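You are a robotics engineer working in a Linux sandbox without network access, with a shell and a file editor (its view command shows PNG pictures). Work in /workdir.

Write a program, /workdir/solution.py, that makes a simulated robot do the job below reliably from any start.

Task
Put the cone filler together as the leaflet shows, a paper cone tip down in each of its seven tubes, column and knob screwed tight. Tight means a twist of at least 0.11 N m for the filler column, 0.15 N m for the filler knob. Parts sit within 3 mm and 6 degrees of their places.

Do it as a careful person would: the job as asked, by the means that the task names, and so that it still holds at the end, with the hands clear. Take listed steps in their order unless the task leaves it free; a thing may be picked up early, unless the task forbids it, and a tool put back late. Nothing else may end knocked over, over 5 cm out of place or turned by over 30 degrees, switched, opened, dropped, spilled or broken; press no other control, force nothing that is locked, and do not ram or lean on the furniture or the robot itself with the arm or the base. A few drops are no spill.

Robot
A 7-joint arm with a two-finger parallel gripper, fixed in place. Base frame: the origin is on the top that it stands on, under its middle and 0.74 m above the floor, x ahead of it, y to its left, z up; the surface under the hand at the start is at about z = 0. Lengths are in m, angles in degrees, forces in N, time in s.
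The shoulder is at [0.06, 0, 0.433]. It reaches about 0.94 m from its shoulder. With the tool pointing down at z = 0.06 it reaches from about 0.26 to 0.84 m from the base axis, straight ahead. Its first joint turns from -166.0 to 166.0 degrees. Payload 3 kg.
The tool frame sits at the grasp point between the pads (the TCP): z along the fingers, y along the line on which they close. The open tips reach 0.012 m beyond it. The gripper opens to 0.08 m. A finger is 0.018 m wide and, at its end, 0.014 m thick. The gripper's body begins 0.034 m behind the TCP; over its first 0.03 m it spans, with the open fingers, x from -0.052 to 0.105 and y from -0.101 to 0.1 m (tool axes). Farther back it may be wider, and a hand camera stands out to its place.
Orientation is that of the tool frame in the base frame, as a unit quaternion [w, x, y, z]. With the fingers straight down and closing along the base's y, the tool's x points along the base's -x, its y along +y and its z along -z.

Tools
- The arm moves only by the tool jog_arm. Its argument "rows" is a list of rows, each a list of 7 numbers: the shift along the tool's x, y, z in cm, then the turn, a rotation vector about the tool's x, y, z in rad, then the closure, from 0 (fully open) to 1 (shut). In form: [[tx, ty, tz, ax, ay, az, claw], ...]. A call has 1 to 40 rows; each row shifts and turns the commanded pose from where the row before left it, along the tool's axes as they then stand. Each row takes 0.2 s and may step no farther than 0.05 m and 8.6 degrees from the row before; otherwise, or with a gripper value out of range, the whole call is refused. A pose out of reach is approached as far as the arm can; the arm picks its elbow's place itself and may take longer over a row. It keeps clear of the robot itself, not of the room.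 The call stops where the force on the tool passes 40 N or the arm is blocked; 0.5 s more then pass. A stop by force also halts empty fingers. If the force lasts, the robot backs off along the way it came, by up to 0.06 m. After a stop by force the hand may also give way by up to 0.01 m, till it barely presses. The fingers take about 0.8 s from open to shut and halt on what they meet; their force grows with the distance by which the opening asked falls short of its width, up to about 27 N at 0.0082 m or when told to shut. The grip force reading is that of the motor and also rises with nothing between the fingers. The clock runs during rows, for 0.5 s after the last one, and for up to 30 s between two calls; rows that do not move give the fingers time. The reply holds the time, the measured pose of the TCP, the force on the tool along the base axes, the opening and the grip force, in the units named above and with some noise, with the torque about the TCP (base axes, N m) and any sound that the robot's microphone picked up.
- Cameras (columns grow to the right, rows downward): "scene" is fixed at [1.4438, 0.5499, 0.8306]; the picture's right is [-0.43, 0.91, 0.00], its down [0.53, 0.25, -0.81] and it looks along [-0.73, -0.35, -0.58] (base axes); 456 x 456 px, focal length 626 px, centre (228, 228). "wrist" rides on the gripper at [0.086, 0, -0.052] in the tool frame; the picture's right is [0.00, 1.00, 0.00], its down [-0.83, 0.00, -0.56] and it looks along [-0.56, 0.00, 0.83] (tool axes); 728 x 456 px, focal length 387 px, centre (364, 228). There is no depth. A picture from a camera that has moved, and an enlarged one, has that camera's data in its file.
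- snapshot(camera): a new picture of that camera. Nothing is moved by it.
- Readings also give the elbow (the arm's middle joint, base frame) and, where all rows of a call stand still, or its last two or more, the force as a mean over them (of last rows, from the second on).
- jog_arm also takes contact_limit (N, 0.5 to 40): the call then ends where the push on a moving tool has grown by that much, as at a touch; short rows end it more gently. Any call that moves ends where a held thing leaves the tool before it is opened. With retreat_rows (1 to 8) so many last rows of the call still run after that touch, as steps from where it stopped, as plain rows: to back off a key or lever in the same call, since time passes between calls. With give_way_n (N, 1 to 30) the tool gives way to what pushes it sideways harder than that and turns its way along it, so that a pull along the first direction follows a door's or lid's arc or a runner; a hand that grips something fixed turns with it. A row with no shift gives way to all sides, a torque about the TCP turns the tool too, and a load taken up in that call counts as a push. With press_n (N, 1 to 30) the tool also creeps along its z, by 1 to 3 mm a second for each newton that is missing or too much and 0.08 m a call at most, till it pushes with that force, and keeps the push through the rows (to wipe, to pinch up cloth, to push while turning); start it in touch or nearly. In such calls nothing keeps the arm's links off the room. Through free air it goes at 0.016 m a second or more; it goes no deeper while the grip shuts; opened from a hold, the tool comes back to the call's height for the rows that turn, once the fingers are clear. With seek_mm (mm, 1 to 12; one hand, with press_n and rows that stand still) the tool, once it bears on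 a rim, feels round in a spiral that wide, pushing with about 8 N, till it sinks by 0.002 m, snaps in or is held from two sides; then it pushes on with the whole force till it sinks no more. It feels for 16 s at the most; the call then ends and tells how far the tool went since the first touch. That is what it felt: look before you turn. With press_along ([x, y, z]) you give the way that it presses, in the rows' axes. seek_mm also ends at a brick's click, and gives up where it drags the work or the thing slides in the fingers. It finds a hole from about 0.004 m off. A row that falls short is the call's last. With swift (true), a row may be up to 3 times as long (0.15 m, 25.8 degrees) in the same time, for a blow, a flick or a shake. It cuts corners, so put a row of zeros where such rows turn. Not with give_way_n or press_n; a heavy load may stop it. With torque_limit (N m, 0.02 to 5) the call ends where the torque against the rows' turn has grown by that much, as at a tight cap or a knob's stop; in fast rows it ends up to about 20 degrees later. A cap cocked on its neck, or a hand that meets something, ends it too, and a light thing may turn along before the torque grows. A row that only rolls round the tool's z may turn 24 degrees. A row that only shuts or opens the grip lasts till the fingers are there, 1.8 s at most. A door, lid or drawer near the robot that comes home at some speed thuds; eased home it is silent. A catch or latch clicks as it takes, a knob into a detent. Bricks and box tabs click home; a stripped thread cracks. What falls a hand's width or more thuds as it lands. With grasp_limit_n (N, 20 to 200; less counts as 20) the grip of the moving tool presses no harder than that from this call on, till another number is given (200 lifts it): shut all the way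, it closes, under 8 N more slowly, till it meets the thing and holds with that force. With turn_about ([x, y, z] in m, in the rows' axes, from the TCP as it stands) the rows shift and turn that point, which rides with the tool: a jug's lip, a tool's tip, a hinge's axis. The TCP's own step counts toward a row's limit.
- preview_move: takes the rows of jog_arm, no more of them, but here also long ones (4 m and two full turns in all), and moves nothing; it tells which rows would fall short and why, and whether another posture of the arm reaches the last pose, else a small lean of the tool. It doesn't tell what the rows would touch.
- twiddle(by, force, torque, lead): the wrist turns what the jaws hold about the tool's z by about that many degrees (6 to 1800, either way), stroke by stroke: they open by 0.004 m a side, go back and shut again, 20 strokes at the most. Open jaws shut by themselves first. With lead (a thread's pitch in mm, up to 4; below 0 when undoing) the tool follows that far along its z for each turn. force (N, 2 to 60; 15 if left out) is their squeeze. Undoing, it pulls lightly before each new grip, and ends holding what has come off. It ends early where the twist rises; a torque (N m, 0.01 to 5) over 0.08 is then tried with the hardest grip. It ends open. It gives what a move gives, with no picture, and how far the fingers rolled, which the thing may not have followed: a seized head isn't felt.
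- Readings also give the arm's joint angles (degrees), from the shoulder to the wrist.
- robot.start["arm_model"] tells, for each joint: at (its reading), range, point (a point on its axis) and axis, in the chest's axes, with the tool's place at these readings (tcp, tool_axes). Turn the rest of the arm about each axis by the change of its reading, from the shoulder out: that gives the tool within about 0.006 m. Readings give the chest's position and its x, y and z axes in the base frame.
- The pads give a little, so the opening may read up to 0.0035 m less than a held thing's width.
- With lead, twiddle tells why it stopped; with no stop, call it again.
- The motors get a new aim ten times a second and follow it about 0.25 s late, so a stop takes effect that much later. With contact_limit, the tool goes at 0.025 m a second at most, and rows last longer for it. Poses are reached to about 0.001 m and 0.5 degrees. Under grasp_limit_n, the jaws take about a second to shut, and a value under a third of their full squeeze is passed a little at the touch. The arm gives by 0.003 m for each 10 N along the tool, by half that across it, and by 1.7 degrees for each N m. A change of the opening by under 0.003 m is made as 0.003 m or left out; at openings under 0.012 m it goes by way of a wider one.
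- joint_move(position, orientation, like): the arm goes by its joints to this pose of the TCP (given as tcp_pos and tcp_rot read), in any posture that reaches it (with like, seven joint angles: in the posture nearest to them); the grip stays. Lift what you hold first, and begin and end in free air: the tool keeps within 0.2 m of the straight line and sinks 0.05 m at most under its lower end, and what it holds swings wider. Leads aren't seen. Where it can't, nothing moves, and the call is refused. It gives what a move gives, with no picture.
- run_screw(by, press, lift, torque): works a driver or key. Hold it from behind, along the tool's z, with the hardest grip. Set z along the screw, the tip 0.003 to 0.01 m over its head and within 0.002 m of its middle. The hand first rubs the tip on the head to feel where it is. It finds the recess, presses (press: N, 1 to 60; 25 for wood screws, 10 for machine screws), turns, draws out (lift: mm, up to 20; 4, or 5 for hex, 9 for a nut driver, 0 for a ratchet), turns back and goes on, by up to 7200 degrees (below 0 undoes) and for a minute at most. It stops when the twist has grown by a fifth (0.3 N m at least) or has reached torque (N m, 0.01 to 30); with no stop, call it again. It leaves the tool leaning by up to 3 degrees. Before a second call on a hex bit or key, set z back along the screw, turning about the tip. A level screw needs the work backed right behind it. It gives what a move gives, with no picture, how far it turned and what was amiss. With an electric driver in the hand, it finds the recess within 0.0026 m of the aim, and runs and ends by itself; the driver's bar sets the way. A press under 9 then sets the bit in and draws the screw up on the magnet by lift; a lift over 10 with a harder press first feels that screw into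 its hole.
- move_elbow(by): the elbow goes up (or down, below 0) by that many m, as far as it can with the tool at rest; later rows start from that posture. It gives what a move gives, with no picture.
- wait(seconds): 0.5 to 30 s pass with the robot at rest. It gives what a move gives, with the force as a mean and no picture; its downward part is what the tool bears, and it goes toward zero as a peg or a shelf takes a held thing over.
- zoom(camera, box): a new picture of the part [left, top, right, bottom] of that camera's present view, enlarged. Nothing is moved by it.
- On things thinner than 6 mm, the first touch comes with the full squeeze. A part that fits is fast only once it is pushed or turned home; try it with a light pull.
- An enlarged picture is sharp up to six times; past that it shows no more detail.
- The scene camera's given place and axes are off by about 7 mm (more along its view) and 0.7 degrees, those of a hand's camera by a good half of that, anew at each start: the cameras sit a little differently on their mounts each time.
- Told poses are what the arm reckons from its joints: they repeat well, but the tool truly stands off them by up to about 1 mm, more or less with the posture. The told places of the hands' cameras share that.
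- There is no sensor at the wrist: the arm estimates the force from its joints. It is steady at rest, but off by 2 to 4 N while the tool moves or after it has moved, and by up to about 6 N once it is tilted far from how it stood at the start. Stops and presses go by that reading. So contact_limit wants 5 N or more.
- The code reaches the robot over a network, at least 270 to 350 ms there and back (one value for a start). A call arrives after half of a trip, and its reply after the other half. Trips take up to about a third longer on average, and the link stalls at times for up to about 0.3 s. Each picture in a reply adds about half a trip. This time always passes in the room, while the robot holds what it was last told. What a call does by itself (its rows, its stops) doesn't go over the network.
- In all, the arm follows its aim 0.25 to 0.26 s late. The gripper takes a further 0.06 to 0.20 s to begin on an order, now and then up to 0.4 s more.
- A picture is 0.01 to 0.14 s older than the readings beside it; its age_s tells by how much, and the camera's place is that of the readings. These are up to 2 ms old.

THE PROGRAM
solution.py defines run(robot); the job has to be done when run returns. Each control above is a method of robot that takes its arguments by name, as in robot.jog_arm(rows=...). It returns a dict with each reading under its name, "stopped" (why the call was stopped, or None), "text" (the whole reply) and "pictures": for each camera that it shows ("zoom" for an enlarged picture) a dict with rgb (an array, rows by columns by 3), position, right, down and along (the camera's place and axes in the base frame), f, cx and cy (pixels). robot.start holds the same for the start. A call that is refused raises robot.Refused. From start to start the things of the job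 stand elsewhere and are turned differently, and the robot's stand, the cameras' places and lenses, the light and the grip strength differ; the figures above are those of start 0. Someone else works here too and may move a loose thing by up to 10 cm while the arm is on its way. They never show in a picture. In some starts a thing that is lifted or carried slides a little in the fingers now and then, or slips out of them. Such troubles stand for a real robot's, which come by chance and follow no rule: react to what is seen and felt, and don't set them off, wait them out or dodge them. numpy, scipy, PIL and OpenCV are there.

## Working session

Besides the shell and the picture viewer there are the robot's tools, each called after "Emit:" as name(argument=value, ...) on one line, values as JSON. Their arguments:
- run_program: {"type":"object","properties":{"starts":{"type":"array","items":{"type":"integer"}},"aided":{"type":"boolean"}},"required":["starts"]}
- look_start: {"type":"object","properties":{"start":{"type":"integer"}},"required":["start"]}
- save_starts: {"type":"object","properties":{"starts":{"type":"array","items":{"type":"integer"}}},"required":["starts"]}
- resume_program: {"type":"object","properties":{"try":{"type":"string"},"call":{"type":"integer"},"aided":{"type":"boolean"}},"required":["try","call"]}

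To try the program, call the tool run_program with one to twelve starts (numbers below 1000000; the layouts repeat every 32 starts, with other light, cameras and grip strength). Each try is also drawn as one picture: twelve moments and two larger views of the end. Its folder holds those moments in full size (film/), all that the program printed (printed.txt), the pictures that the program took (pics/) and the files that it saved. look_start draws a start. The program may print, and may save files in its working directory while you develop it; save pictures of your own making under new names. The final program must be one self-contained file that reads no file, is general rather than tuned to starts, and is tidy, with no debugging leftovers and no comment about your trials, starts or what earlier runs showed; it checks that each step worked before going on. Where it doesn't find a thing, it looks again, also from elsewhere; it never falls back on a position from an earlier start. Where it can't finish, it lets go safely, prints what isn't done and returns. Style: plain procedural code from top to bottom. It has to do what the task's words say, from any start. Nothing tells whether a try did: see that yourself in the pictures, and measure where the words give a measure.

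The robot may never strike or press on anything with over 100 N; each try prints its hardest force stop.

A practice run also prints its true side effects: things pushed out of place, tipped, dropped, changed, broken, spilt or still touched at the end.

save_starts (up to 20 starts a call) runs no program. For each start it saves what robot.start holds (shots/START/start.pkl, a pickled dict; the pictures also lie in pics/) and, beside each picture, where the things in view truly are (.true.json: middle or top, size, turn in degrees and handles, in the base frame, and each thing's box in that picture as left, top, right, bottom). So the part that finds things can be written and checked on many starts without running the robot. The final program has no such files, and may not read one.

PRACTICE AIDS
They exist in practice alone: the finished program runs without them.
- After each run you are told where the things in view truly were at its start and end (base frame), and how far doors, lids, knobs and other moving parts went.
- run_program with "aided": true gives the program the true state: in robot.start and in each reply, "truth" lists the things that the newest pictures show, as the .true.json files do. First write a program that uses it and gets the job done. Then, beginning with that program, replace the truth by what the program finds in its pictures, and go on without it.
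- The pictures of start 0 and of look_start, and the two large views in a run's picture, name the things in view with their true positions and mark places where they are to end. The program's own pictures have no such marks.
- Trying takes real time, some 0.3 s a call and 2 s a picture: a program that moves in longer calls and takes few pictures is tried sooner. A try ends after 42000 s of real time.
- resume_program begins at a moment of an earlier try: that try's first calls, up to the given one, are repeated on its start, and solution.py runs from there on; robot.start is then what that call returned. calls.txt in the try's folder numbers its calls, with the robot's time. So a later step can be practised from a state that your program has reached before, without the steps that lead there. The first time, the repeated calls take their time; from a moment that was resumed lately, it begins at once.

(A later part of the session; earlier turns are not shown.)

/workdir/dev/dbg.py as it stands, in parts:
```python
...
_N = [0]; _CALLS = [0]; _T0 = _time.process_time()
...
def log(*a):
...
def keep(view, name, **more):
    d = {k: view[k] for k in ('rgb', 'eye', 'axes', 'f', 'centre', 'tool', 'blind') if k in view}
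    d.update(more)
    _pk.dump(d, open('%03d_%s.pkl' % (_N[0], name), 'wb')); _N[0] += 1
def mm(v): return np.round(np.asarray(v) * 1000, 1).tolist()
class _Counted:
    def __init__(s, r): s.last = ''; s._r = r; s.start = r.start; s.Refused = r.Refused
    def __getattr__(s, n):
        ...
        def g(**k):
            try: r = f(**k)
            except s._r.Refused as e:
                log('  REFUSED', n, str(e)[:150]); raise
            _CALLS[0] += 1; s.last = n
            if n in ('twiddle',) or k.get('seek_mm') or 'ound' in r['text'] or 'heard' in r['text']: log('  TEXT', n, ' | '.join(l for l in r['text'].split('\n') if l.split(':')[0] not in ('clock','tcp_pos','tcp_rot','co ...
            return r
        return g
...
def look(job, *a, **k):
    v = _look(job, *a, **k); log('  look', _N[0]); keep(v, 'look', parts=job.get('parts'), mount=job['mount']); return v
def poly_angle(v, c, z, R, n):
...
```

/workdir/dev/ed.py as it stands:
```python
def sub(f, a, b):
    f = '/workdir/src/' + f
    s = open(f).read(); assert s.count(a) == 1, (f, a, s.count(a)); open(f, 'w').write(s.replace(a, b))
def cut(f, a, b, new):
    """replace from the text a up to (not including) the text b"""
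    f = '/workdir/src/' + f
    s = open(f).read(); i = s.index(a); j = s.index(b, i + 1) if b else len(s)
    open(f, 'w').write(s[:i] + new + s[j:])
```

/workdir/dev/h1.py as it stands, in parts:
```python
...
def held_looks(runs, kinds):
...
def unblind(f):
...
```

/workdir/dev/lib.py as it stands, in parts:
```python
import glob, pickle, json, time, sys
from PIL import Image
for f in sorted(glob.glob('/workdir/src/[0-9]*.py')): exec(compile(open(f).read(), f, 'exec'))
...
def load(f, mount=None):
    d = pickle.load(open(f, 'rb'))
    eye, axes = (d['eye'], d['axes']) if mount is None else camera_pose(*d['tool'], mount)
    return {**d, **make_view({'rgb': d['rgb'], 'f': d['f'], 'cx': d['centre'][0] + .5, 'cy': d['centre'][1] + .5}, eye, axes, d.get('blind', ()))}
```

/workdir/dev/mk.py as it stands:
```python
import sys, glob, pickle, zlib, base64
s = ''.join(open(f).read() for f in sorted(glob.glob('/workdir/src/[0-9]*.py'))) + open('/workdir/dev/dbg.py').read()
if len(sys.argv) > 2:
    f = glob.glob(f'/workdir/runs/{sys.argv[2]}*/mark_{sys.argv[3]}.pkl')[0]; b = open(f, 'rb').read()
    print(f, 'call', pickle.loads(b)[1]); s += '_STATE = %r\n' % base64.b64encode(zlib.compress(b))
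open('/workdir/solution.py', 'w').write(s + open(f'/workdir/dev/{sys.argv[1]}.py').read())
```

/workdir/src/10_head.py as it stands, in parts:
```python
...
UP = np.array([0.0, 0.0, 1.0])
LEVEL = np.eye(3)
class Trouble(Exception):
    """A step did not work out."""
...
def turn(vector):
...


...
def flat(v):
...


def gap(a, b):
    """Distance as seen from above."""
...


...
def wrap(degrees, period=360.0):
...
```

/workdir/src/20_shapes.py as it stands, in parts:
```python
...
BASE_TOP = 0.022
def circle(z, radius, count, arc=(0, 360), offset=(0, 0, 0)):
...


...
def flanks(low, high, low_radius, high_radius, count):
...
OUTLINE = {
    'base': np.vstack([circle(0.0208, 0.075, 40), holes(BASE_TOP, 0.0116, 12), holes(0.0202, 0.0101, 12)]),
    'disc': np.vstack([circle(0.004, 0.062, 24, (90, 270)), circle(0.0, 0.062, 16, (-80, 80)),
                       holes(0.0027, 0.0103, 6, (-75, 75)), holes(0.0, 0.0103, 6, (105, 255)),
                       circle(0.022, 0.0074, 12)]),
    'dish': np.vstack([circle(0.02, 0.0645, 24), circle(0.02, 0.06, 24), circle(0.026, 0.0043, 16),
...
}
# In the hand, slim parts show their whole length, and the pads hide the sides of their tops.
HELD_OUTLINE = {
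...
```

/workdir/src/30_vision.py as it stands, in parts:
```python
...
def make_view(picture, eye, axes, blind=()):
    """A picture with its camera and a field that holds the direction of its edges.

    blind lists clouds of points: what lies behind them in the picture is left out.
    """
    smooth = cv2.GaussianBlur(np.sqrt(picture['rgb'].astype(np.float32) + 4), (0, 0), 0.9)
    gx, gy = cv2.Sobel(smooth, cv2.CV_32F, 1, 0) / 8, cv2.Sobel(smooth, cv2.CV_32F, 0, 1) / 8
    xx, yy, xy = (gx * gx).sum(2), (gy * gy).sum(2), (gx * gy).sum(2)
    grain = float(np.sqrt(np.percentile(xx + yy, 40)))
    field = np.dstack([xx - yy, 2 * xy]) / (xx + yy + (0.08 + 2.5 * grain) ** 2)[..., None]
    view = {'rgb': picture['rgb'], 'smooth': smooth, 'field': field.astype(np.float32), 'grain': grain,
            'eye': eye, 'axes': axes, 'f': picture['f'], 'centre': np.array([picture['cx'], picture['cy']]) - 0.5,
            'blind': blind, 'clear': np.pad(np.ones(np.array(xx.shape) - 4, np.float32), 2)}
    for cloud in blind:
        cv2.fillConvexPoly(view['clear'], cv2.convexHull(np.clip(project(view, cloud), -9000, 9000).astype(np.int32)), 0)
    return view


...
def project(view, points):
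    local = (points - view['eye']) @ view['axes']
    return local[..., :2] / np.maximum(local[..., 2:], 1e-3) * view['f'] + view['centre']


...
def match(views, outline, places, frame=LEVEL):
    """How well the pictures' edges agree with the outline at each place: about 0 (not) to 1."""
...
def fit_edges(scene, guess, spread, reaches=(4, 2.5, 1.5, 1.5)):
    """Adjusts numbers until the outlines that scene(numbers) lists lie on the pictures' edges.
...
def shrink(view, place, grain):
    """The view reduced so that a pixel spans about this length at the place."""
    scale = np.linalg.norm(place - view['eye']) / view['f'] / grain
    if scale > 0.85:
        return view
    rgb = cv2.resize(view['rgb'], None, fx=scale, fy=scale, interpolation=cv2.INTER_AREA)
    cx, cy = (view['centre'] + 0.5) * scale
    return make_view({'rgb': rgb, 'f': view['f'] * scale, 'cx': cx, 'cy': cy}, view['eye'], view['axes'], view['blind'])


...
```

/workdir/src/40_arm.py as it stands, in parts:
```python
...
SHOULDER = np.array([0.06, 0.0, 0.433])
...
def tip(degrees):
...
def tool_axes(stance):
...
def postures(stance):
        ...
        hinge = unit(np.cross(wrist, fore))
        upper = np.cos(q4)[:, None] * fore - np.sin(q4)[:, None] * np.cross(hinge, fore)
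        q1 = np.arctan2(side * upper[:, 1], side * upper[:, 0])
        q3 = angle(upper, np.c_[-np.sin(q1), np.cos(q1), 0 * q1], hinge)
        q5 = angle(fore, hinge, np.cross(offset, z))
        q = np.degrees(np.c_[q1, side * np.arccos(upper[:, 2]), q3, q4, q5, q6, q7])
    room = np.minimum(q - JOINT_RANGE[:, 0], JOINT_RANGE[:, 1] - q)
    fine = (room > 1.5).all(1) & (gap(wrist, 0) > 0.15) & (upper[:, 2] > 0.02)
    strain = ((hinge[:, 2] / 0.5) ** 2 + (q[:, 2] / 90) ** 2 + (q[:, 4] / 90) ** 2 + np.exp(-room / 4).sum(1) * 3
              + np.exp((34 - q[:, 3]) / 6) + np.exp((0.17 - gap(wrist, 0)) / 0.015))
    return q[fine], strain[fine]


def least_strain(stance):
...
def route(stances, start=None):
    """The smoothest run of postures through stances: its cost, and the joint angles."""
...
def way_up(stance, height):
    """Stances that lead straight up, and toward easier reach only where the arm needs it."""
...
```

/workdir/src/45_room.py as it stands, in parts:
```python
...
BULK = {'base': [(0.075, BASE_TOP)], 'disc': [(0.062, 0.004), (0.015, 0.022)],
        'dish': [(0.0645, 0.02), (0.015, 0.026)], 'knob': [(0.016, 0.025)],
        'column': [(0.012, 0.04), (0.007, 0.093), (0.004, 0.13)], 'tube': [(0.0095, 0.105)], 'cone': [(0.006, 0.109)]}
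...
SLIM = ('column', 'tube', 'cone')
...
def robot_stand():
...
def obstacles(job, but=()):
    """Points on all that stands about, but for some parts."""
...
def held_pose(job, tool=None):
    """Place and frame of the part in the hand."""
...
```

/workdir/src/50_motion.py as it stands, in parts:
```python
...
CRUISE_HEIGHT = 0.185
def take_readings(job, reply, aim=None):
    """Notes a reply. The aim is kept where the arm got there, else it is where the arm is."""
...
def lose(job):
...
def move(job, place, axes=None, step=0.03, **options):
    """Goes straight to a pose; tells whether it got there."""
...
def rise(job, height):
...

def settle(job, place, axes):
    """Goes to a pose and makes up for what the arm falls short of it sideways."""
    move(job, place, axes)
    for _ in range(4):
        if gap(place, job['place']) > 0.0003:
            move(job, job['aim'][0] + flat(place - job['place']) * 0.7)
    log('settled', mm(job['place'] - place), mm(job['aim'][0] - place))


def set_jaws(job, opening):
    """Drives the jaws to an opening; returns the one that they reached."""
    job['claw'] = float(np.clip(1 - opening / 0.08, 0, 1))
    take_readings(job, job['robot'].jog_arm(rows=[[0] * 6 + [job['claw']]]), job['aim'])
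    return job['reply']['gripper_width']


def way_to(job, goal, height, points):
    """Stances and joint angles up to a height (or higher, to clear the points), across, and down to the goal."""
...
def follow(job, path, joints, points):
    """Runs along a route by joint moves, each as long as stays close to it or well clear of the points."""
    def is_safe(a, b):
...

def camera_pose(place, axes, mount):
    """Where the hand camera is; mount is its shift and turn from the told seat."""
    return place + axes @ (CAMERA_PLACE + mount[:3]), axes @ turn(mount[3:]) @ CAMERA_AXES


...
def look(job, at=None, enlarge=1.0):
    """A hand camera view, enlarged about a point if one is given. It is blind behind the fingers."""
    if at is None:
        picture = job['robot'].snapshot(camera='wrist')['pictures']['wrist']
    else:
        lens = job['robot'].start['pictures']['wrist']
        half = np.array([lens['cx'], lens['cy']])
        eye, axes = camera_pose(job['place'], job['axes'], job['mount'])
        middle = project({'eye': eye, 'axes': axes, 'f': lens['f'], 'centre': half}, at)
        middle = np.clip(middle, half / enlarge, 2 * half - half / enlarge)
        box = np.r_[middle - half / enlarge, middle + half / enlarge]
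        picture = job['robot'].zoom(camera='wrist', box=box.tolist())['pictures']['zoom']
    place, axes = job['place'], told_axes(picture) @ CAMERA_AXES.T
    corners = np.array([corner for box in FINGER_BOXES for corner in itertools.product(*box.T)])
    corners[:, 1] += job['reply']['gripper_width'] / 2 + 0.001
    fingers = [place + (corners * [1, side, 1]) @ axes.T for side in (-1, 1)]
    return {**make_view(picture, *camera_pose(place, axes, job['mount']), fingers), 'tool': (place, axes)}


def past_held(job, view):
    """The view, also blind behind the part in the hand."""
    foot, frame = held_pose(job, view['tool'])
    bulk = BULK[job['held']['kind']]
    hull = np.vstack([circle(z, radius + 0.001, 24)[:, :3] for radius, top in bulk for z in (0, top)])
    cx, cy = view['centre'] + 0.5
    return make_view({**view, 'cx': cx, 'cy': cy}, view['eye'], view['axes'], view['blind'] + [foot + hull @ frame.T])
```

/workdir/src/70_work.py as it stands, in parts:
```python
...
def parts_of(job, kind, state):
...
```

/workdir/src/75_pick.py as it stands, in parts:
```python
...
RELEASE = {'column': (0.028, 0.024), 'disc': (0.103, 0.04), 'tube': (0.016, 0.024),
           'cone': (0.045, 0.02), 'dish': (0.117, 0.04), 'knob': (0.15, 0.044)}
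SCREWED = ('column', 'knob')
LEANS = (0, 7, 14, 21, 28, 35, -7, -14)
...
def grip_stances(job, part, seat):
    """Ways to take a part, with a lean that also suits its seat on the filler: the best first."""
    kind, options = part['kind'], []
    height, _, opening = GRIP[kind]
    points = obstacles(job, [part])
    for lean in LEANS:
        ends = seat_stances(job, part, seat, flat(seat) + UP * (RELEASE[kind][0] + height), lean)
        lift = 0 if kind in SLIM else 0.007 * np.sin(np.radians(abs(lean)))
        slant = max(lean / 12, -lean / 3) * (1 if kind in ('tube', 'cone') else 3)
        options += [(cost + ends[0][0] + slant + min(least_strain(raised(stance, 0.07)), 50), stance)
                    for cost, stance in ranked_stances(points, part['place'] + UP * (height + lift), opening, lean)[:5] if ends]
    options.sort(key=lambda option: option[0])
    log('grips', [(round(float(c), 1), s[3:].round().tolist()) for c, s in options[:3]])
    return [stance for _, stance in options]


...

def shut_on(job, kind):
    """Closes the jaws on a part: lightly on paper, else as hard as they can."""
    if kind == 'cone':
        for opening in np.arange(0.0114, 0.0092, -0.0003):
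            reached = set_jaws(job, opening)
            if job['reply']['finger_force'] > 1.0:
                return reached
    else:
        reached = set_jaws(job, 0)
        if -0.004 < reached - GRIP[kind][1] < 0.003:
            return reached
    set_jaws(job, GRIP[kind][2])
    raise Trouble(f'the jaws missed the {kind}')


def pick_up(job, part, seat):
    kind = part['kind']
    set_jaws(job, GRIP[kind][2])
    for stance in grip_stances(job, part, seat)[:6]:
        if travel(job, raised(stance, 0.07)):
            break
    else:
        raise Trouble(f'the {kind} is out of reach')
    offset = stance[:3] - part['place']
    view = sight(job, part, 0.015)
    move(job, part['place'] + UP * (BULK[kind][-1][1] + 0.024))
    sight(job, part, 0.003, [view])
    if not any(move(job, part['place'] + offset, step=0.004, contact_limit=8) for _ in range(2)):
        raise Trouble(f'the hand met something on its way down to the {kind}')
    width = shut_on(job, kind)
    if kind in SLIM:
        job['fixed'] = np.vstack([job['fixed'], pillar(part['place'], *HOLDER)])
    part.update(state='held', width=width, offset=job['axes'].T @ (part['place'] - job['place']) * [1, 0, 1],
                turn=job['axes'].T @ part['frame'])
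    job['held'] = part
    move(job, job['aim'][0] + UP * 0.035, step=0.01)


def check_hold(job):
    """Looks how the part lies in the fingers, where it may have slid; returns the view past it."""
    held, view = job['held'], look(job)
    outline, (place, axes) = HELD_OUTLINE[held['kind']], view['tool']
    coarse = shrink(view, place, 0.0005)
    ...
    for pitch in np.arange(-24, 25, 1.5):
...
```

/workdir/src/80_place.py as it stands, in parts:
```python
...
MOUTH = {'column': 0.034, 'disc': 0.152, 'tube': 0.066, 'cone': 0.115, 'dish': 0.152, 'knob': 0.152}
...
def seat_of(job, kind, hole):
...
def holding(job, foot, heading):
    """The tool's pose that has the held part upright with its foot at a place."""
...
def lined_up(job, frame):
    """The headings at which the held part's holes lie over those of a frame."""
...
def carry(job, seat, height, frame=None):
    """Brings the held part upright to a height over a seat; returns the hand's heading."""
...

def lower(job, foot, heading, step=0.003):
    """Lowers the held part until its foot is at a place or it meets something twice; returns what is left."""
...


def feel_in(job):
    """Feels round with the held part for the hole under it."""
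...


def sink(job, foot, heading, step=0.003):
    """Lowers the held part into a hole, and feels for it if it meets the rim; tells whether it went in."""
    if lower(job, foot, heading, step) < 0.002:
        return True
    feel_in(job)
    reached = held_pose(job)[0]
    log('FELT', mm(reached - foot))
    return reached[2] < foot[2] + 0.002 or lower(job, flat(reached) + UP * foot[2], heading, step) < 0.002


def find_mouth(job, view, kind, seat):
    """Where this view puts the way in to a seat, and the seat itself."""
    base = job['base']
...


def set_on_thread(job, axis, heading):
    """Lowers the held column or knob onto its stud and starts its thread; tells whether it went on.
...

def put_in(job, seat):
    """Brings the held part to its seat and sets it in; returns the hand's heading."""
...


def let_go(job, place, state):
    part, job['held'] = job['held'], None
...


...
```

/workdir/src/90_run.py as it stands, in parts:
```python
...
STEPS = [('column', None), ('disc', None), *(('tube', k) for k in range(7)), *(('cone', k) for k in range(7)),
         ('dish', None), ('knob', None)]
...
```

```bash
cd /workdir/dev; head -50 g9.py; wc -l g*.py t*.py; grep -l "grip_stances\|way_to" g*.py t*.py; ls ../shots; cat ../runs/033_start0/printed.txt | tail -5; ls ../runs/033_start0 | grep -v look
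```

```text
src=open('g8.py').read()
exec(src.split("k=1/.85")[0]); exec("def body"+src.split("def body")[1].split("P=L('005','col')")[0]); k=1/.85
P=L('006','tubes'); c=tri(P,[(327,133),(956-728,190)]); body('tube',P,c,.0095,(.1,.12),(.004,.012),4)
print('tube hole near edge');tri(P,[(332,49),(981-728,101)])
print('rack corner top');tri(P,[(192,78),(918-728,203)]); tri(P,[(481,251),(1259-728,150)])
print([bp(P[1],he,(u-728,v),.02).round(4) for u,v in [(947,58),(918,203),(1259,150),(1196,273)]])
print('plate corner top/bottom'); tri(P,[(407,373),(1236-728,313)]); tri(P,[(403,328),(1231-728,277)])
O=L('006','over'); print('plate other'); tri(O[:2],[(215,808-456),(1322-728,754-456)])
print('leaflet foot'); print(bp(O[0],he,(250,757-456),0),bp(O[1],he,(1000-728,697-456),0),bp(O[1],he,(1276-728,698-456),0))
O0=load('/workdir/runs/004_start3/000_over.pkl'); print('leaflet mid'); tri([O0,O[1]],[(597,232),(1092-728,788-456)])
P=L('005','cones'); c=tri(P[:2],[(380*k,(521-387)*k),((1039-618)*k,(498-387)*k)])
c=tri(P,[(380*k,(521-387)*k),((1039-618)*k,(498-387)*k),(1241-728,707-456)])
body('cone',P,c,.0058,(.1,.125),(.003,.008),4)
print('cone hole',tri(P,[(366*k,(435-387)*k),((1014-618)*k,(417-387)*k),(1212-728,594-456)]))
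tri([P[1],P[2]],[((1125-618)*k,(511-387)*k),(1328-728,599-456)])
p=P[2]; 
for uv in [(1004,604),(1128,657),(1241,707),(881,699),(1002,744),(1112,786),(1213,825)]:
    print(np.round(bp(p,he,(uv[0]-728,uv[1]-456),0.115),4))
   13 g1.py
   10 g2.py
   34 g3.py
   24 g4.py
    8 g5.py
   17 g6.py
   37 g7.py
   29 g8.py
   18 g9.py
   56 geo.py
   10 t1.py
   12 t2.py
   12 t3.py
   19 t4.py
   10 t5.py
    6 t6.py
    8 t7.py
   15 t8.py
  338 total
0
1
10
11
12
13
14
15
2
3
4
5
6
7
8
9
cone 1 the cone does not sit right
missing
calls.txt
film
film.png
log.txt
mark_column.pkl
mark_cone0.pkl
mark_disc.pkl
mark_stock354.pkl
mark_survey.pkl
mark_trouble339.pkl
mark_tube0.pkl
mark_tube1.pkl
mark_tube2.pkl
mark_tube3.pkl
mark_tube4.pkl
mark_tube5.pkl
mark_tube6.pkl
pics
printed.txt
solution.py
```

```bash
cd /workdir/dev; cp -r ../src ../src_v2; cat > e1.py <<'EOF'
from ed import *
sub('40_arm.py', """(q[:, 4] / 90) ** 2 + np.exp(-room / 4).sum(1) * 3
              + np.exp((34 - q[:, 3]) / 6) + np.exp((0.17 - gap(wrist, 0)) / 0.015))""",
 """(q[:, 4] / 55) ** 2 + np.exp(-room / 4).sum(1) * 3
              + np.exp((34 - q[:, 3]) / 6) + np.exp((q[:, 3] - 164) / 3) + np.exp((0.17 - gap(wrist, 0)) / 0.015))""")
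cut('50_motion.py', "    at = 0\n", "def camera_pose", '''    at, farthest = 0, len(path) - 1
    while at < len(path) - 1:
        to = next(k for k in range(farthest, at, -1) if is_safe(at, k))
        place, axes = path[to][:3], tool_axes(path[to])
        try:
            reply = job['robot'].joint_move(position=place.tolist(), like=joints[to].tolist(),
                                            orientation=np.roll(Rotation.from_matrix(axes).as_quat(), 1).tolist())
            arrived = take_readings(job, reply, (place, axes))
        except job['robot'].Refused:
            if to > at + 1:
                farthest = (at + to) // 2
                continue
            arrived = move(job, place, axes)
        if not arrived or abs(joints[to] - job['reply']['joint angles']).max() > 40:
            return arrived and to == len(path) - 1
        at, farthest = to, len(path) - 1
    return True


def travel(job, goal, height=None):
    """Goes to a stance by way of a height, with a new plan if the arm leaves the first; tells whether it got there."""
    if height is None:
        height = CRUISE_HEIGHT + (np.linalg.norm(job['held']['offset']) if job['held'] else 0.015)
    points = obstacles(job)
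    for _ in range(2 if least_strain(goal) < np.inf else 0):
        path, joints = way_to(job, goal, height, points)
        if path is None or follow(job, path, joints, points):
            return path is not None
    return False


''')
cut('50_motion.py', "def settle(", "def set_jaws", "")
cut('20_shapes.py', "# In the hand", None, '''# In the hand, slim parts show their whole length, with the floor of a tube and the filter of a cone.
HELD_OUTLINE = {
    **OUTLINE,
    'tube': np.vstack([circle(0.105, 0.0096, 28), circle(0.105, 0.0075, 20), flanks(0.012, 0.07, 0.0093, 0.0093, 7),
                       circle(0.001, 0.0094, 16, (-70, 70)), circle(0.0097, 0.0093, 8, (-45, 45))]),
    'cone': np.vstack([circle(0.109, 0.0056, 14, (-60, 60)), flanks(0.003, 0.08, 0.0028, 0.0052, 12),
                       circle(0.0, 0.0027, 12, (-70, 70)), circle(0.026, 0.0035, 12, (-70, 70))]),
}
''')
EOF
python3 e1.py; cat > h3.py <<'EOF'
from h1 import *
L=[(n,unblind(f),h) for n,f,h in held_looks(['033'],['cone'])]
def mean(o, sub=L): return np.mean([match([v],o,v['tool'][0]+v['tool'][1]@h['offset'],v['tool'][1]@h['turn'])[0] for n,v,h in sub])
for st in ('start0','start4'):
    S=[x for x in L if x[0].startswith(st)]
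    print(st)
    for z in (0.01,0.035,0.06,0.08):
        print(' flank',z, [(round(r*1e3,1),round(mean(flanks(z-.005,z+.005,r-.00015,r+.00015,12),S),2)) for r in 0.0027+z*0.031+np.arange(-0.0008,0.0005,0.0002)])
    print(' tip', [(round(z*1e3,1),round(mean(circle(z,0.0026+z*0.031,20,(-60,60)),S),2)) for z in np.r_[np.arange(-0.003,0.004,0.001),np.arange(0.018,0.032,0.001)]])
EOF
python3 h3.py | sed 's/np.float64//g; s/[()]//g'
```

```text
start0
 flank 0.01 [2.2, 0.8, 2.4, 0.84, 2.6, 0.88, 2.8, 0.9, 3.0, 0.88, 3.2, 0.83, 3.4, 0.75]
 flank 0.035 [3.0, 0.8, 3.2, 0.85, 3.4, 0.85, 3.6, 0.89, 3.8, 0.94, 4.0, 0.95, 4.2, 0.9]
 flank 0.06 [3.8, 0.79, 4.0, 0.83, 4.2, 0.84, 4.4, 0.84, 4.6, 0.85, 4.8, 0.83, 5.0, 0.71]
 flank 0.08 [4.4, 0.77, 4.6, 0.66, 4.8, 0.61, 5.0, 0.65, 5.2, 0.65, 5.4, 0.58, 5.6, 0.56]
 tip [-3.0, 0.35, -2.0, 0.48, -1.0, 0.55, 0.0, 0.51, 1.0, 0.29, 2.0, -0.06, 3.0, -0.19, 18.0, -0.13, 19.0, -0.14, 20.0, -0.16, 21.0, -0.17, 22.0, -0.15, 23.0, -0.01, 24.0, 0.47, 25.0, 0.83, 26.0, 0.75, 27.0, 0.18, 28.0, -0.12, 29.0, -0.13, 30.0, -0.08, 31.0, -0.09, 32.0, -0.11]
start4
 flank 0.01 [2.2, 0.64, 2.4, 0.67, 2.6, 0.69, 2.8, 0.71, 3.0, 0.74, 3.2, 0.73, 3.4, 0.64]
 flank 0.035 [3.0, 0.6, 3.2, 0.61, 3.4, 0.61, 3.6, 0.65, 3.8, 0.7, 4.0, 0.71, 4.2, 0.65]
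 flank 0.06 [3.8, 0.5, 4.0, 0.54, 4.2, 0.58, 4.4, 0.63, 4.6, 0.63, 4.8, 0.58, 5.0, 0.54]
 flank 0.08 [4.4, 0.58, 4.6, 0.56, 4.8, 0.52, 5.0, 0.48, 5.2, 0.52, 5.4, 0.61, 5.6, 0.63]
 tip [-3.0, 0.33, -2.0, 0.46, -1.0, 0.6, 0.0, 0.55, 1.0, 0.22, 2.0, -0.1, 3.0, -0.29, 18.0, -0.32, 19.0, -0.31, 20.0, -0.29, 21.0, -0.29, 22.0, -0.28, 23.0, -0.21, 24.0, 0.06, 25.0, 0.49, 26.0, 0.57, 27.0, 0.25, 28.0, -0.06, 29.0, -0.15, 30.0, -0.18, 31.0, -0.19, 32.0, -0.19]
```

```bash
cd /workdir; diff -rq src src_v2; grep -n "settle" src/*.py; tail -9 src/20_shapes.py; sed -n '/^def follow/,/^def camera_pose/p' src/50_motion.py
```

```text
Files src/20_shapes.py and src_v2/20_shapes.py differ
Files src/40_arm.py and src_v2/40_arm.py differ
Files src/50_motion.py and src_v2/50_motion.py differ
src/80_place.py:113:    settle(job, *holding(job, foot if kind == 'knob' else axis + UP * foot[2], heading))
}
# In the hand, slim parts show their whole length, with the floor of a tube and the filter of a cone.
HELD_OUTLINE = {
    **OUTLINE,
    'tube': np.vstack([circle(0.105, 0.0096, 28), circle(0.105, 0.0075, 20), flanks(0.012, 0.07, 0.0093, 0.0093, 7),
                       circle(0.001, 0.0094, 16, (-70, 70)), circle(0.0097, 0.0093, 8, (-45, 45))]),
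    'cone': np.vstack([circle(0.109, 0.0056, 14, (-60, 60)), flanks(0.003, 0.08, 0.0028, 0.0052, 12),
                       circle(0.0, 0.0027, 12, (-70, 70)), circle(0.026, 0.0035, 12, (-70, 70))]),
}
def follow(job, path, joints, points):
    """Runs along a route by joint moves, each as long as stays close to it or well clear of the points."""
    def is_safe(a, b):
        for k in range(a + 1, b):
            place, axes = forward(joints[a] + (k - a) / (b - a) * (joints[b] - joints[a]))
            end = place + 0.1 * axes[:, 2]
            line = np.array([s[:3] + 0.1 * tool_axes(s)[:, 2] for s in np.linspace(path[k - 1], path[k + 1], 9)])
            astray = np.linalg.norm(line - end, axis=1).min()
            if astray > 0.006 and (astray > 0.08 or end[2] < line[:, 2].min() - 0.015 or place[2] < CRUISE_HEIGHT - 0.02
                                   or leeway(job, place, axes, points) < 0.02):
                return False
        return True

    at, farthest = 0, len(path) - 1
    while at < len(path) - 1:
        to = next(k for k in range(farthest, at, -1) if is_safe(at, k))
        place, axes = path[to][:3], tool_axes(path[to])
        try:
            reply = job['robot'].joint_move(position=place.tolist(), like=joints[to].tolist(),
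                                            orientation=np.roll(Rotation.from_matrix(axes).as_quat(), 1).tolist())
            arrived = take_readings(job, reply, (place, axes))
        except job['robot'].Refused:
            if to > at + 1:
                farthest = (at + to) // 2
                continue
            arrived = move(job, place, axes)
        if not arrived or abs(joints[to] - job['reply']['joint angles']).max() > 40:
            return arrived and to == len(path) - 1
        at, farthest = to, len(path) - 1
    return True


def travel(job, goal, height=None):
    """Goes to a stance by way of a height, with a new plan if the arm leaves the first; tells whether it got there."""
    if height is None:
        height = CRUISE_HEIGHT + (np.linalg.norm(job['held']['offset']) if job['held'] else 0.015)
    points = obstacles(job)
    for _ in range(2 if least_strain(goal) < np.inf else 0):
        path, joints = way_to(job, goal, height, points)
        if path is None or follow(job, path, joints, points):
            return path is not None
    return False


def camera_pose(place, axes, mount):
```

```bash
cd /workdir/dev; cat > e2.py <<'EOF'
from ed import *
sub('20_shapes.py', """flanks(0.003, 0.08, 0.0028, 0.0052, 12),
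                       circle(0.0, 0.0027, 12, (-70, 70)), circle(0.026, 0.0035, 12, (-70, 70))""",
"""flanks(0.003, 0.08, 0.0029, 0.0053, 12),
                       circle(0.0, 0.0029, 12, (-70, 70)), circle(0.026, 0.0037, 12, (-70, 70))""")
sub('30_vision.py', """'eye': eye, 'axes': axes, 'f': picture['f'], 'centre': np.array([picture['cx'], picture['cy']]) - 0.5,
""", """'eye': eye, 'axes': axes, 'f': picture['f'], 'cx': picture['cx'], 'cy': picture['cy'],
""")
sub('30_vision.py', "* view['f'] + view['centre']", "* view['f'] + [view['cx'] - 0.5, view['cy'] - 0.5]")
sub('30_vision.py', """    cx, cy = (view['centre'] + 0.5) * scale
    return make_view({'rgb': rgb, 'f': view['f'] * scale, 'cx': cx, 'cy': cy}, view['eye'], view['axes'], view['blind'])
""", """    lens = {name: view[name] * scale for name in ('f', 'cx', 'cy')}
    return make_view({'rgb': rgb, **lens}, view['eye'], view['axes'], view['blind'])
""")
sub('50_motion.py', "project({'eye': eye, 'axes': axes, 'f': lens['f'], 'centre': half}, at)", "project({**lens, 'eye': eye, 'axes': axes}, at)")
sub('50_motion.py', """    cx, cy = view['centre'] + 0.5
    return make_view({**view, 'cx': cx, 'cy': cy}, view['eye']""", """    return make_view(view, view['eye']""")
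cut('75_pick.py', "def check_hold", None, '''def hand_view(view, kind):
    """A view given in the tool's frame, where a held part stands still. Slim parts show in front of the fingers."""
    place, axes = view['tool']
    fingers = [] if kind in SLIM else [(cloud - place) @ axes for cloud in view['blind']]
    return make_view(view, (view['eye'] - place) @ axes, axes.T @ view['axes'], fingers)


def likeliest_hold(views, held):
    """Tries how the held part may have slid or pivoted; returns the offset and turn that suit the views best.

    A slim part that slid looks much like one that pivoted, which it seldom does unless it met something.
    """
    coarse, outline = [shrink(view, np.zeros(3), 0.0005) for view in views], HELD_OUTLINE[held['kind']]
    best = (match(coarse, outline, held['offset'], held['turn'])[0] + 0.1, held['offset'], held['turn'])
    sideways = [0.0] if held['kind'] in SLIM else np.arange(-0.008, 0.0081, 0.001)
    aside, along = (a.ravel() for a in np.meshgrid(sideways, np.arange(-0.02, 0.025, 0.0005)))
    for pitch in np.arange(-24, 24.1, 0.75):
        frame = tip(pitch) @ held['turn']
        offsets = tip(pitch) @ held['offset'] + np.outer(aside, np.cross([0, 1, 0], frame[:, 2])) - np.outer(along, frame[:, 2])
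        doubt = abs(aside) * 10 + abs(pitch) * 0.003 + (0 if held['knocked'] else 0.12 * (abs(pitch) > 1) + 0.06 * (along < -0.002))
        scores = match(coarse, outline, offsets, frame) - doubt
        if scores.max() > best[0]:
            best = (scores.max(), offsets[scores.argmax()], frame)
    return best[1:]


def fit_hold(views, kind, offset, frame):
    """Fits a near guess of the held part's offset and turn to the views: score, offset, turn."""
    def pose(v):
        return v[:3] + turn(v[3:]) @ offset, turn(v[3:]) @ frame

    spread = [0.0003, 0.0003, 0.0005] + ([0.002] * 3 if kind == 'knob' else [0.005, 0.008, 0.01])
    numbers, _ = fit_edges(lambda v: [(view, HELD_OUTLINE[kind], *pose(v)) for view in views], np.zeros(6), spread)
    return match([shrink(view, np.zeros(3), 0.0005) for view in views], HELD_OUTLINE[kind], *pose(numbers))[0], *pose(numbers)


def check_hold(job):
    """Looks how the part lies in the fingers, twice if it seems to have moved; returns the view past it."""
    held, view = job['held'], look(job)
    views = [hand_view(view, held['kind'])]
    offset, frame = likeliest_hold(views, held)
    if np.linalg.norm(offset - held['offset']) > 0.0025:
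        rise(job, 0.04)
        view = look(job)
        views.append(hand_view(view, held['kind']))
        offset, frame = likeliest_hold(views, held)
    score, offset, frame = fit_hold(views, held['kind'], offset, frame)
    log('held', held['kind'], len(views), 'score %.2f' % score, 'moved', mm(offset - held['offset']), 'turned', np.degrees(Rotation.from_matrix(frame @ held['turn'].T).as_rotvec()).round(1), 'offset', mm(offset), 'SLID' * int(np.linalg.norm(offset - held['offset']) > 0.0025))
    held.update(offset=offset, turn=frame, knocked=False)
    if held['kind'] == 'cone' and score < 0.35 and job['reply']['finger_force'] < 0.6:
        lose(job)
    return past_held(job, view)
''')
sub('75_pick.py', "part.update(state='held', width=width, offset", "part.update(state='held', knocked=False, offset")
sub('75_pick.py', "    width = shut_on(job, kind)\n", "    shut_on(job, kind)\n")
EOF
python3 e2.py; python3 - <<'EOF'
import re
s=open('/workdir/dev/lib.py').read()
s=s.replace("'cx': d['centre'][0] + .5, 'cy': d['centre'][1] + .5}","'cx': d['cx'] if 'cx' in d else d['centre'][0] + .5, 'cy': d['cy'] if 'cy' in d else d['centre'][1] + .5}")
open('/workdir/dev/lib.py','w').write(s)
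s=open('/workdir/dev/dbg.py').read()
s=s.replace("'f', 'centre', 'tool'","'f', 'cx', 'cy', 'tool'")
open('/workdir/dev/dbg.py','w').write(s)
EOF
cat > h4.py <<'EOF'
from h1 import *
for n,f,h in held_looks(sys.argv[1:],['tube','cone','disc','column','dish','knob']):
    v=hand_view(load(f),h['kind']); h={**h,'knocked':False}
    t=time.time(); o,F=likeliest_hold([v],h); s,o2,F2=fit_hold([v],h['kind'],o,F)
    print(n,h['kind'],'%.2f'%s,'search',((o-h['offset'])*1e3).round(1),'fit',((o2-h['offset'])*1e3).round(1),np.degrees(Rotation.from_matrix(F2@h['turn'].T).as_rotvec()).round(1))
print(time.time()-t)
EOF
python3 h4.py 033
```

```text
start0:018 column 0.54 search [0. 0. 0.] fit [ 0.  -0.2 -0.4] [0.1 0.1 0. ]
start0:019 column 0.53 search [0. 0. 0.] fit [ 0.1 -0.2 -0.4] [0.1 0.2 0. ]
start0:024 disc 0.73 search [0. 0. 0.] fit [0.5 0.1 0.2] [0.4 0.1 0. ]
start0:028 tube 0.60 search [-1.3 -0.  -0.3] fit [-0.7  0.4 -0.4] [-0.  -0.5 -0. ]
start0:029 tube 0.67 search [0. 0. 0.] fit [-0.9  0.3 -0.4] [ 0.  -0.5  0. ]
start0:033 tube 0.33 search [0. 0. 0.] fit [0.2 0.1 0.4] [-0.1  0.1 -0.1]
start0:034 tube 0.31 search [-0.5  0.   1.9] fit [-0.6 -0.1  1.4] [ 0.2 -0.   0.2]
start0:035 tube 0.51 search [0. 0. 0.] fit [-0.1  0.1  0.4] [-0.1 -0.1 -0.1]
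start0:039 tube 0.46 search [0. 0. 0.] fit [-0.9  0.3 -0.1] [-0.  -0.6 -0. ]
start0:040 tube 0.67 search [0. 0. 0.] fit [-1.1  0.3 -0.1] [-0.  -0.7 -0. ]
start0:044 tube 0.68 search [-0.4 -0.   1.5] fit [-0.6  0.4  1.2] [-0.1 -0.2 -0.1]
start0:045 tube 0.68 search [-1.7 -0.   1.1] fit [-0.7  0.5  1.1] [-0.1 -0.3 -0.1]
start0:049 tube 0.74 search [-0.4 -0.   1.5] fit [-1.   0.1  1.2] [ 0.  -0.4  0. ]
start0:050 tube 0.58 search [0. 0. 0.] fit [ 0.1  0.2 -0.5] [-0.2 -0.  -0.2]
start0:051 tube 0.69 search [-1.9 -0.   2.1] fit [-0.9  0.2  2.2] [-0.  -0.3 -0. ]
start0:055 tube 0.59 search [0. 0. 0.] fit [-0.3 -0.9  0.3] [ 0.4 -0.2  0.6]
start0:056 tube 0.69 search [-1.4 -0.  -0. ] fit [-0.5 -0.8  0.4] [ 0.4 -0.3  0.6]
start0:060 tube 0.53 search [0. 0. 0.] fit [-0.5  0.6  0.4] [-0.1 -0.4 -0.1]
start0:061 tube 0.44 search [0.5 0.  1.9] fit [ 0.4 -0.3  1.8] [0.2 0.6 0.4]
start0:062 tube 0.53 search [0. 0. 0.] fit [-0.5  0.5  0.5] [-0.  -0.4 -0.1]
start0:063 tube 0.69 search [-1.6  0.   0.3] fit [-1.   0.5  0.7] [-0.  -0.4 -0.1]
start0:067 cone 0.62 search [0. 0. 0.] fit [-0.2  0.3  0.3] [ 0.1 -0.1 -0. ]
start0:071 cone 0.60 search [0. 0. 0.] fit [ 0.3 -0.   0.1] [ 0.2  0.2 -0. ]
start0:072 cone 0.74 search [0. 0. 0.] fit [-0.1  0.1  0.3] [ 0.  0. -0.]
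start2:018 column 0.51 search [0. 0. 0.] fit [-1.1 -0.2  0.8] [ 0.  -0.5 -0. ]
start2:019 column 0.47 search [ 1.3 -0.   1. ] fit [-0.9 -0.1  1. ] [-0.  -0.3 -0. ]
start2:024 disc 0.74 search [0. 0. 0.] fit [ 0.5 -0.1  0.4] [-0.2  0.2 -0.2]
start2:028 tube 0.65 search [0. 0. 0.] fit [ 0.5  0.  -1.2] [ 0.1 -0.2  0.1]
start2:029 tube 0.75 search [ 0.2 -0.  -1. ] fit [ 0.5  0.1 -1.5] [ 0.1 -0.4  0.1]
start2:030 tube 0.55 search [0. 0. 0.] fit [ 0.4  0.1 -1.2] [ 0.1 -0.2  0.1]
start2:031 tube 0.70 search [0. 0. 0.] fit [ 0.4  0.1 -1.3] [ 0.  -0.3  0.1]
start2:032 tube 0.56 search [ 6.7 -0.  -0.1] fit [ 7.  -0.2 -0.4] [0.2 3.6 0.2]
start2:033 tube 0.56 search [ 6.7 -0.  -0.1] fit [ 7.3 -0.1 -0.4] [0.1 3.6 0.1]
start2:034 tube 0.43 search [ 1.6 -0.  -1.1] fit [ 2.7 -0.  -0.9] [0.1 1.4 0.1]
start3:018 column 0.61 search [0. 0. 0.] fit [-0.7  0.3  0.3] [ 0.  -0.3  0. ]
start3:019 column 0.65 search [0. 0. 0.] fit [-0.7  0.3  0.3] [-0.  -0.4  0. ]
start4:018 column 0.61 search [0. 0. 0.] fit [ 0.4  0.3 -0.3] [-0.   0.2  0. ]
start4:019 column 0.61 search [0. 0. 0.] fit [ 0.5  0.3 -0.2] [-0.   0.3  0. ]
start4:024 disc 0.72 search [0.3 0.  1.5] fit [0.4 0.1 1.5] [-0.1  0.2 -0.3]
start4:028 tube 0.60 search [0. 0. 0.] fit [ 0.4 -0.7 -0.5] [ 0.3 -0.2  0.3]
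start4:029 tube 0.66 search [0. 0. 0.] fit [ 0.2 -0.7 -0.5] [ 0.3 -0.2  0.3]
start4:033 tube 0.41 search [0. 0. 0.] fit [-0.  -0.1 -0.3] [-0.2  0.1 -0.1]
start4:034 tube 0.40 search [0. 0. 0.] fit [ 0.1  0.1 -0.4] [-0.2  0.1 -0.2]
start4:035 tube 0.64 search [-1.5  0.   0.6] fit [-1.1  0.   1. ] [ 0.1 -0.4  0.1]
start4:039 tube 0.52 search [-1.6  0.   6.3] fit [-1.1  0.3  5.7] [ 0. -0.  0.]
start4:040 tube 0.62 search [-1.6  0.   6.3] fit [-1.4  0.1  5.7] [ 0.1 -0.2  0.1]
start4:041 tube 0.63 search [-2.8  0.   5.5] fit [-3.3  0.7  5.5] [-0.2 -0.9 -0.2]
start4:045 tube 0.62 search [0. 0. 0.] fit [-0.  -0.3 -0.1] [ 0.1 -0.3  0.1]
start4:046 tube 0.68 search [0. 0. 0.] fit [-0.1 -0.3 -0.1] [ 0.1 -0.4  0.1]
start4:050 tube 0.63 search [0. 0. 0.] fit [-0.9 -0.2 -0.1] [ 0.3 -0.4  0.3]
start4:051 tube 0.65 search [0. 0. 0.] fit [-0.9 -0.2 -0.4] [ 0.3 -0.5  0.3]
start4:055 tube 0.54 search [0. 0. 0.] fit [ 0.  -0.1 -0.5] [ 0.1 -0.2  0.2]
start4:056 tube 0.59 search [0. 0. 0.] fit [-0.2 -0.  -0.4] [ 0.1 -0.3  0.1]
start4:060 tube 0.66 search [0. 0. 0.] fit [0.7 0.5 0. ] [-0.2 -0.1 -0.5]
start4:061 tube 0.67 search [0. 0. 0.] fit [0.7 0.2 0. ] [-0.1 -0.1 -0.3]
start4:065 cone 0.60 search [0. 0. 0.] fit [0.1 0.2 0.1] [-0.1  0.1  0. ]
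start4:069 cone 0.64 search [0. 0. 0.] fit [ 0.2 -0.6 -0.2] [0.2 0.1 0.1]
start4:073 cone 0.65 search [0. 0. 0.] fit [-0.4  0.6  0.1] [-0.1 -0.2 -0. ]
start4:074 cone 0.66 search [0. 0. 0.] fit [-0.1  0.7  0.1] [-0.1  0.   0. ]
start4:075 cone 0.61 search [0. 0. 0.] fit [-0.   0.7 -0.1] [-0.1  0.  -0. ]
0.0967862606048584
```

```bash
cd /workdir/dev; cat > e3.py <<'EOF'
from ed import *
cut('80_place.py', "def lower(", "def feel_in", '''def steer(job, foot, heading, step=0.003):
    """Takes the held part's foot to a place, aiming off by as much as the arm lags sideways."""
    lag = flat(held_pose(job, job['aim'])[0] - held_pose(job)[0])
    return move(job, *holding(job, foot + lag, heading), step=step, contact_limit=6)


def lower(job, foot, heading, step=0.003):
    """Lowers the held part until its foot is at a place or it meets something twice; tells whether it got there."""
    if not steer(job, foot, heading, step):
        rise(job, 0.002)
        steer(job, foot, heading, step)
    log('lowered', mm(held_pose(job)[0] - foot))
    return held_pose(job)[0][2] < foot[2] + 0.002


''')
cut('80_place.py', "def sink(", "def find_mouth", '''def sink(job, foot, heading, step=0.003):
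    """Lowers the held part into a hole, and feels for it if it meets the rim; tells whether it went in."""
    arrived = lower(job, foot, heading, step)
    if arrived or job['held']['kind'] == 'cone':
        return arrived
    feel_in(job)
    reached = held_pose(job)[0]
    log('FELT', mm(reached - foot))
    return reached[2] < foot[2] + 0.002 or lower(job, flat(reached) + UP * foot[2], heading, step)


''')
sub('80_place.py', """    settle(job, *holding(job, foot if kind == 'knob' else axis + UP * foot[2], heading))
""", """    for _ in range(3):
        steer(job, foot if kind == 'knob' else axis + UP * foot[2], heading)
    log('settled', mm(held_pose(job)[0] - axis))
""")
cut('80_place.py', "def put_in(", "def let_go", '''def set_in(job, mouth, seat, heading):
    """Lowers the held part through a mouth to where it is let go; tells whether it got there."""
    kind = job['held']['kind']
    for height in (0.008, 0.003):
        steer(job, mouth + UP * (MOUTH[kind] + height), heading, 0.01)
    if kind in SCREWED:
        return set_on_thread(job, mouth, heading)
    if not sink(job, mouth + UP * (MOUTH[kind] - 0.01), heading):
        return False
    if kind == 'tube':
        lower(job, seat + UP * (BASE_TOP + 0.005), heading, 0.005)
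    return sink(job, (seat if kind in SLIM else flat(held_pose(job)[0])) + UP * RELEASE[kind][0], heading, 0.004)


def put_in(job, seat):
    """Brings the held part to its seat and sets it in; returns the hand's heading."""
    part, kind = job['held'], job['held']['kind']
    frame = job['base']['frame'] if kind in ('disc', 'dish') else None
    for _ in range(4):
        offset, heading = part['offset'], carry(job, seat, 0.175, frame)
        for height in {'column': (0.08, 0.047), 'tube': (0.14, 0.08), 'cone': (0.135,)}.get(kind, (0.175,)):
            if height < 0.175 and not lower(job, flat(seat) + UP * height, heading, 0.01):
                part['knocked'] = True
                rise(job, 0.02)
            mouth, seat = find_mouth(job, check_hold(job), kind, seat)
            if np.linalg.norm(part['offset'] - offset) > 0.004:
                break
        else:
            if frame is not None:
                heading += min(wrap(lined_up(job, frame) - heading), key=abs)
            if set_in(job, mouth, seat, heading):
                return heading
            log('NOT IN')
            part['knocked'] = True
            rise(job, MOUTH[kind] + 0.015 - held_pose(job)[0][2])
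    raise Trouble(f'the {kind} would not go in')


''')
s=open('/workdir/dev/dbg.py').read()
s=s.replace("_CALLS[0] += 1; s.last = n\n", "_CALLS[0] += 1; s.last = n\n            if r.get('pictures'): s.truth = r.get('truth')\n")
s=s.replace("s.last = ''; ", "s.last = ''; s.truth = None; ")
s=s.replace("log('  look', _N[0]); keep(v, 'look', parts=job.get('parts'), mount=job['mount']); return v",
"""log('  look', _N[0]); tr = job['robot'].truth; keep(v, 'look', parts=job.get('parts'), mount=job['mount'], truth=tr)
    if tr and job['held']:
        th = tr['things'] if isinstance(tr, dict) else tr
        foot, frame = held_pose(job); mid = foot + frame[:, 2] * BULK[job['held']['kind']][-1][1] / 2
        t = min(th, key=lambda t: np.linalg.norm(np.array(t.get('centre', [9, 9, 9])) - mid))
        d = (np.array(t['centre']) - mid)
        log('  true', t['name'], mm(job['axes'].T @ d), 'tilt', t.get('tilt'), 'OFF' * int(np.linalg.norm(d) > 0.0028))
    return v""")
open('/workdir/dev/dbg.py','w').write(s)
EOF
python3 e3.py; cat > p1.py <<'EOF'
from lib import *
def log(*a): pass
def mm(v): return v
NAME={'base':'filler base','disc':'guide disc','tube':'cone tube','cone':'paper cone','dish':None,'knob':'filler knob','column':'filler column'}
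def job_of(i):
    th=json.load(open(f'/workdir/shots/{i}/pics/000_scene.true.json'))['things']; parts=[]
    for t in th:
        k=[k for k in ('base','disc','tube','dish','knob','column') if k in t['name']] or (['cone'] if t['name']=='paper cone' else [])
        if k: parts.append({'kind':k[0],'place':np.array([*t['centre'][:2],t['foot_top_z'][0]]),'frame':LEVEL,'state':'set' if k[0]=='base' else 'loose'})
    return {'parts':parts,'base':[p for p in parts if p['kind']=='base'][0],'fixed':robot_stand(),'held':None,'reply':{'gripper_width':0.03}}
if __name__=='__main__':
  for i in eval(sys.argv[1]):
    job=job_of(i); out=[]
    for kind,hole in STEPS:
        loose=parts_of(job,kind,'loose')
        if not loose: continue
        part=min(loose,key=lambda p: abs(gap(p['place'],SHOULDER)-0.5)); seat=seat_of(job,kind,hole)
        g=grip_stances(job,part,seat)[0]; c,q=route(way_up(g,0.285 if kind in SLIM else 0.205))
        if c>12 or abs(q[:,4]).max()>100 or q[:,3].max()>165:
            out.append('%s r%.2f lean%d c%.0f q4 %s q5 %s'%(kind,gap(part['place'],0),g[4],c,q is not None and q[:,3].max().round(),q is not None and abs(q[:,4]).max().round()))
        part.update(state='set',place=seat)
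    print(i,'base r%.2f'%gap(job['base']['place'],0),out,flush=True)
EOF
(python3 p1.py "range(0,8)" > /tmp/a.txt &  python3 p1.py "range(8,16)" > /tmp/b.txt; wait); cat /tmp/a.txt /tmp/b.txt
```

```text
Traceback (most recent call last):
  File "/workdir/dev/p1.py", line 18, in <module>
    g=grip_stances(job,part,seat)[0]; c,q=route(way_up(g,0.285 if kind in SLIM else 0.205))
      ~~~~~~~~~~~~^^^^^^^^^^^^^^^
  File "/workdir/src/75_pick.py", line 49, in grip_stances
    log('grips', [(round(float(c), 1), s[3:].round().tolist()) for c, s in options[:3]])
    ^^^
NameError: name 'log' is not defined
Traceback (most recent call last):
  File "/workdir/dev/p1.py", line 18, in <module>
    g=grip_stances(job,part,seat)[0]; c,q=route(way_up(g,0.285 if kind in SLIM else 0.205))
      ~~~~~~~~~~~~^^^^^^^^^^^^^^^
  File "/workdir/src/75_pick.py", line 49, in grip_stances
    log('grips', [(round(float(c), 1), s[3:].round().tolist()) for c, s in options[:3]])
    ^^^
NameError: name 'log' is not defined
```

```bash
cd /workdir/dev; sed -i 's/^from PIL import Image/from PIL import Image\ndef log(*a): pass\ndef mm(v): return np.round(np.asarray(v) * 1000, 1).tolist()/' lib.py; (python3 p1.py "range(0,8)" > /tmp/a.txt &  python3 p1.py "range(8,16)" > /tmp/b.txt; wait); cat /tmp/a.txt /tmp/b.txt
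```

```text
0 base r0.49 []
1 base r0.53 []
2 base r0.46 ['cone r0.26 lean35 c14 q4 167.0 q5 7.0', 'cone r0.24 lean35 c13 q4 167.0 q5 0.0']
3 base r0.45 ['disc r0.25 lean35 c22 q4 167.0 q5 13.0', 'tube r0.30 lean35 c18 q4 161.0 q5 22.0', 'tube r0.25 lean35 c16 q4 168.0 q5 18.0', 'tube r0.25 lean35 c14 q4 167.0 q5 7.0', 'tube r0.23 lean35 c14 q4 168.0 q5 7.0', 'tube r0.22 lean35 c21 q4 169.0 q5 7.0', 'tube r0.20 lean-14 c79 q4 169.0 q5 107.0']
4 base r0.48 ['cone r0.33 lean14 c15 q4 161.0 q5 23.0', 'cone r0.27 lean28 c12 q4 162.0 q5 40.0']
5 base r0.48 ['cone r0.31 lean28 c21 q4 161.0 q5 26.0', 'cone r0.32 lean28 c20 q4 161.0 q5 26.0', 'cone r0.28 lean35 c23 q4 163.0 q5 26.0', 'cone r0.25 lean35 c10 q4 166.0 q5 7.0']
6 base r0.44 ['tube r0.32 lean28 c12 q4 158.0 q5 22.0', 'tube r0.28 lean35 c22 q4 160.0 q5 42.0']
7 base r0.54 []
8 base r0.54 []
9 base r0.50 ['cone r0.37 lean14 c22 q4 162.0 q5 28.0', 'cone r0.32 lean28 c17 q4 161.0 q5 37.0', 'cone r0.26 lean35 c12 q4 167.0 q5 0.0']
10 base r0.53 ['cone r0.26 lean35 c10 q4 166.0 q5 0.0']
11 base r0.45 []
12 base r0.44 ['disc r0.23 lean35 c24 q4 169.0 q5 17.0', 'tube r0.32 lean28 c19 q4 159.0 q5 21.0', 'tube r0.23 lean35 c8 q4 165.0 q5 0.0', 'tube r0.24 lean35 c12 q4 167.0 q5 7.0', 'tube r0.21 lean35 c23 q4 169.0 q5 18.0']
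13 base r0.51 ['cone r0.34 lean21 c15 q4 161.0 q5 19.0']
14 base r0.51 []
15 base r0.49 ['cone r0.29 lean35 c20 q4 163.0 q5 41.0', 'cone r0.24 lean35 c12 q4 167.0 q5 0.0', 'cone r0.25 lean35 c13 q4 167.0 q5 0.0']
```

```bash
cd /workdir/dev; cat > e4.py <<'EOF'
from ed import *
sub('40_arm.py', "np.exp((q[:, 3] - 164) / 3)", "np.exp((q[:, 3] - 167) / 2.5)")
sub('75_pick.py', "    for lean in LEANS:\n", "    for lean in LEANS + ((42, 49) if kind in ('tube', 'cone') else ()):\n")
EOF
python3 e4.py; (python3 p1.py "[2,3,5]" > /tmp/a.txt &  python3 p1.py "[6,12,15]" > /tmp/b.txt; wait); cat /tmp/a.txt /tmp/b.txt; cd ..; python3 dev/mk.py y1
```

```text
2 base r0.46 ['cone r0.32 lean21 c4 q4 166.0 q5 0.0', 'cone r0.31 lean28 c14 q4 162.0 q5 22.0', 'cone r0.24 lean42 c4 q4 165.0 q5 0.0']
3 base r0.45 ['disc r0.25 lean35 c16 q4 169.0 q5 22.0', 'tube r0.30 lean35 c17 q4 161.0 q5 22.0', 'tube r0.25 lean35 c13 q4 168.0 q5 17.0', 'tube r0.22 lean49 c20 q4 166.0 q5 39.0', 'tube r0.20 lean49 c13 q4 169.0 q5 13.0']
5 base r0.48 ['cone r0.36 lean14 c13 q4 163.0 q5 21.0', 'cone r0.31 lean28 c20 q4 161.0 q5 26.0', 'cone r0.32 lean21 c7 q4 167.0 q5 15.0', 'cone r0.28 lean35 c21 q4 163.0 q5 26.0']
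6 base r0.44 ['tube r0.37 lean7 c7 q4 166.0 q5 13.0', 'tube r0.36 lean7 c4 q4 166.0 q5 0.0', 'tube r0.28 lean35 c22 q4 160.0 q5 42.0', 'tube r0.28 lean28 c4 q4 165.0 q5 0.0']
12 base r0.44 ['disc r0.23 lean35 c20 q4 170.0 q5 33.0', 'tube r0.32 lean28 c18 q4 159.0 q5 21.0', 'tube r0.21 lean42 c11 q4 169.0 q5 21.0']
15 base r0.49 ['cone r0.29 lean35 c19 q4 163.0 q5 41.0']
```

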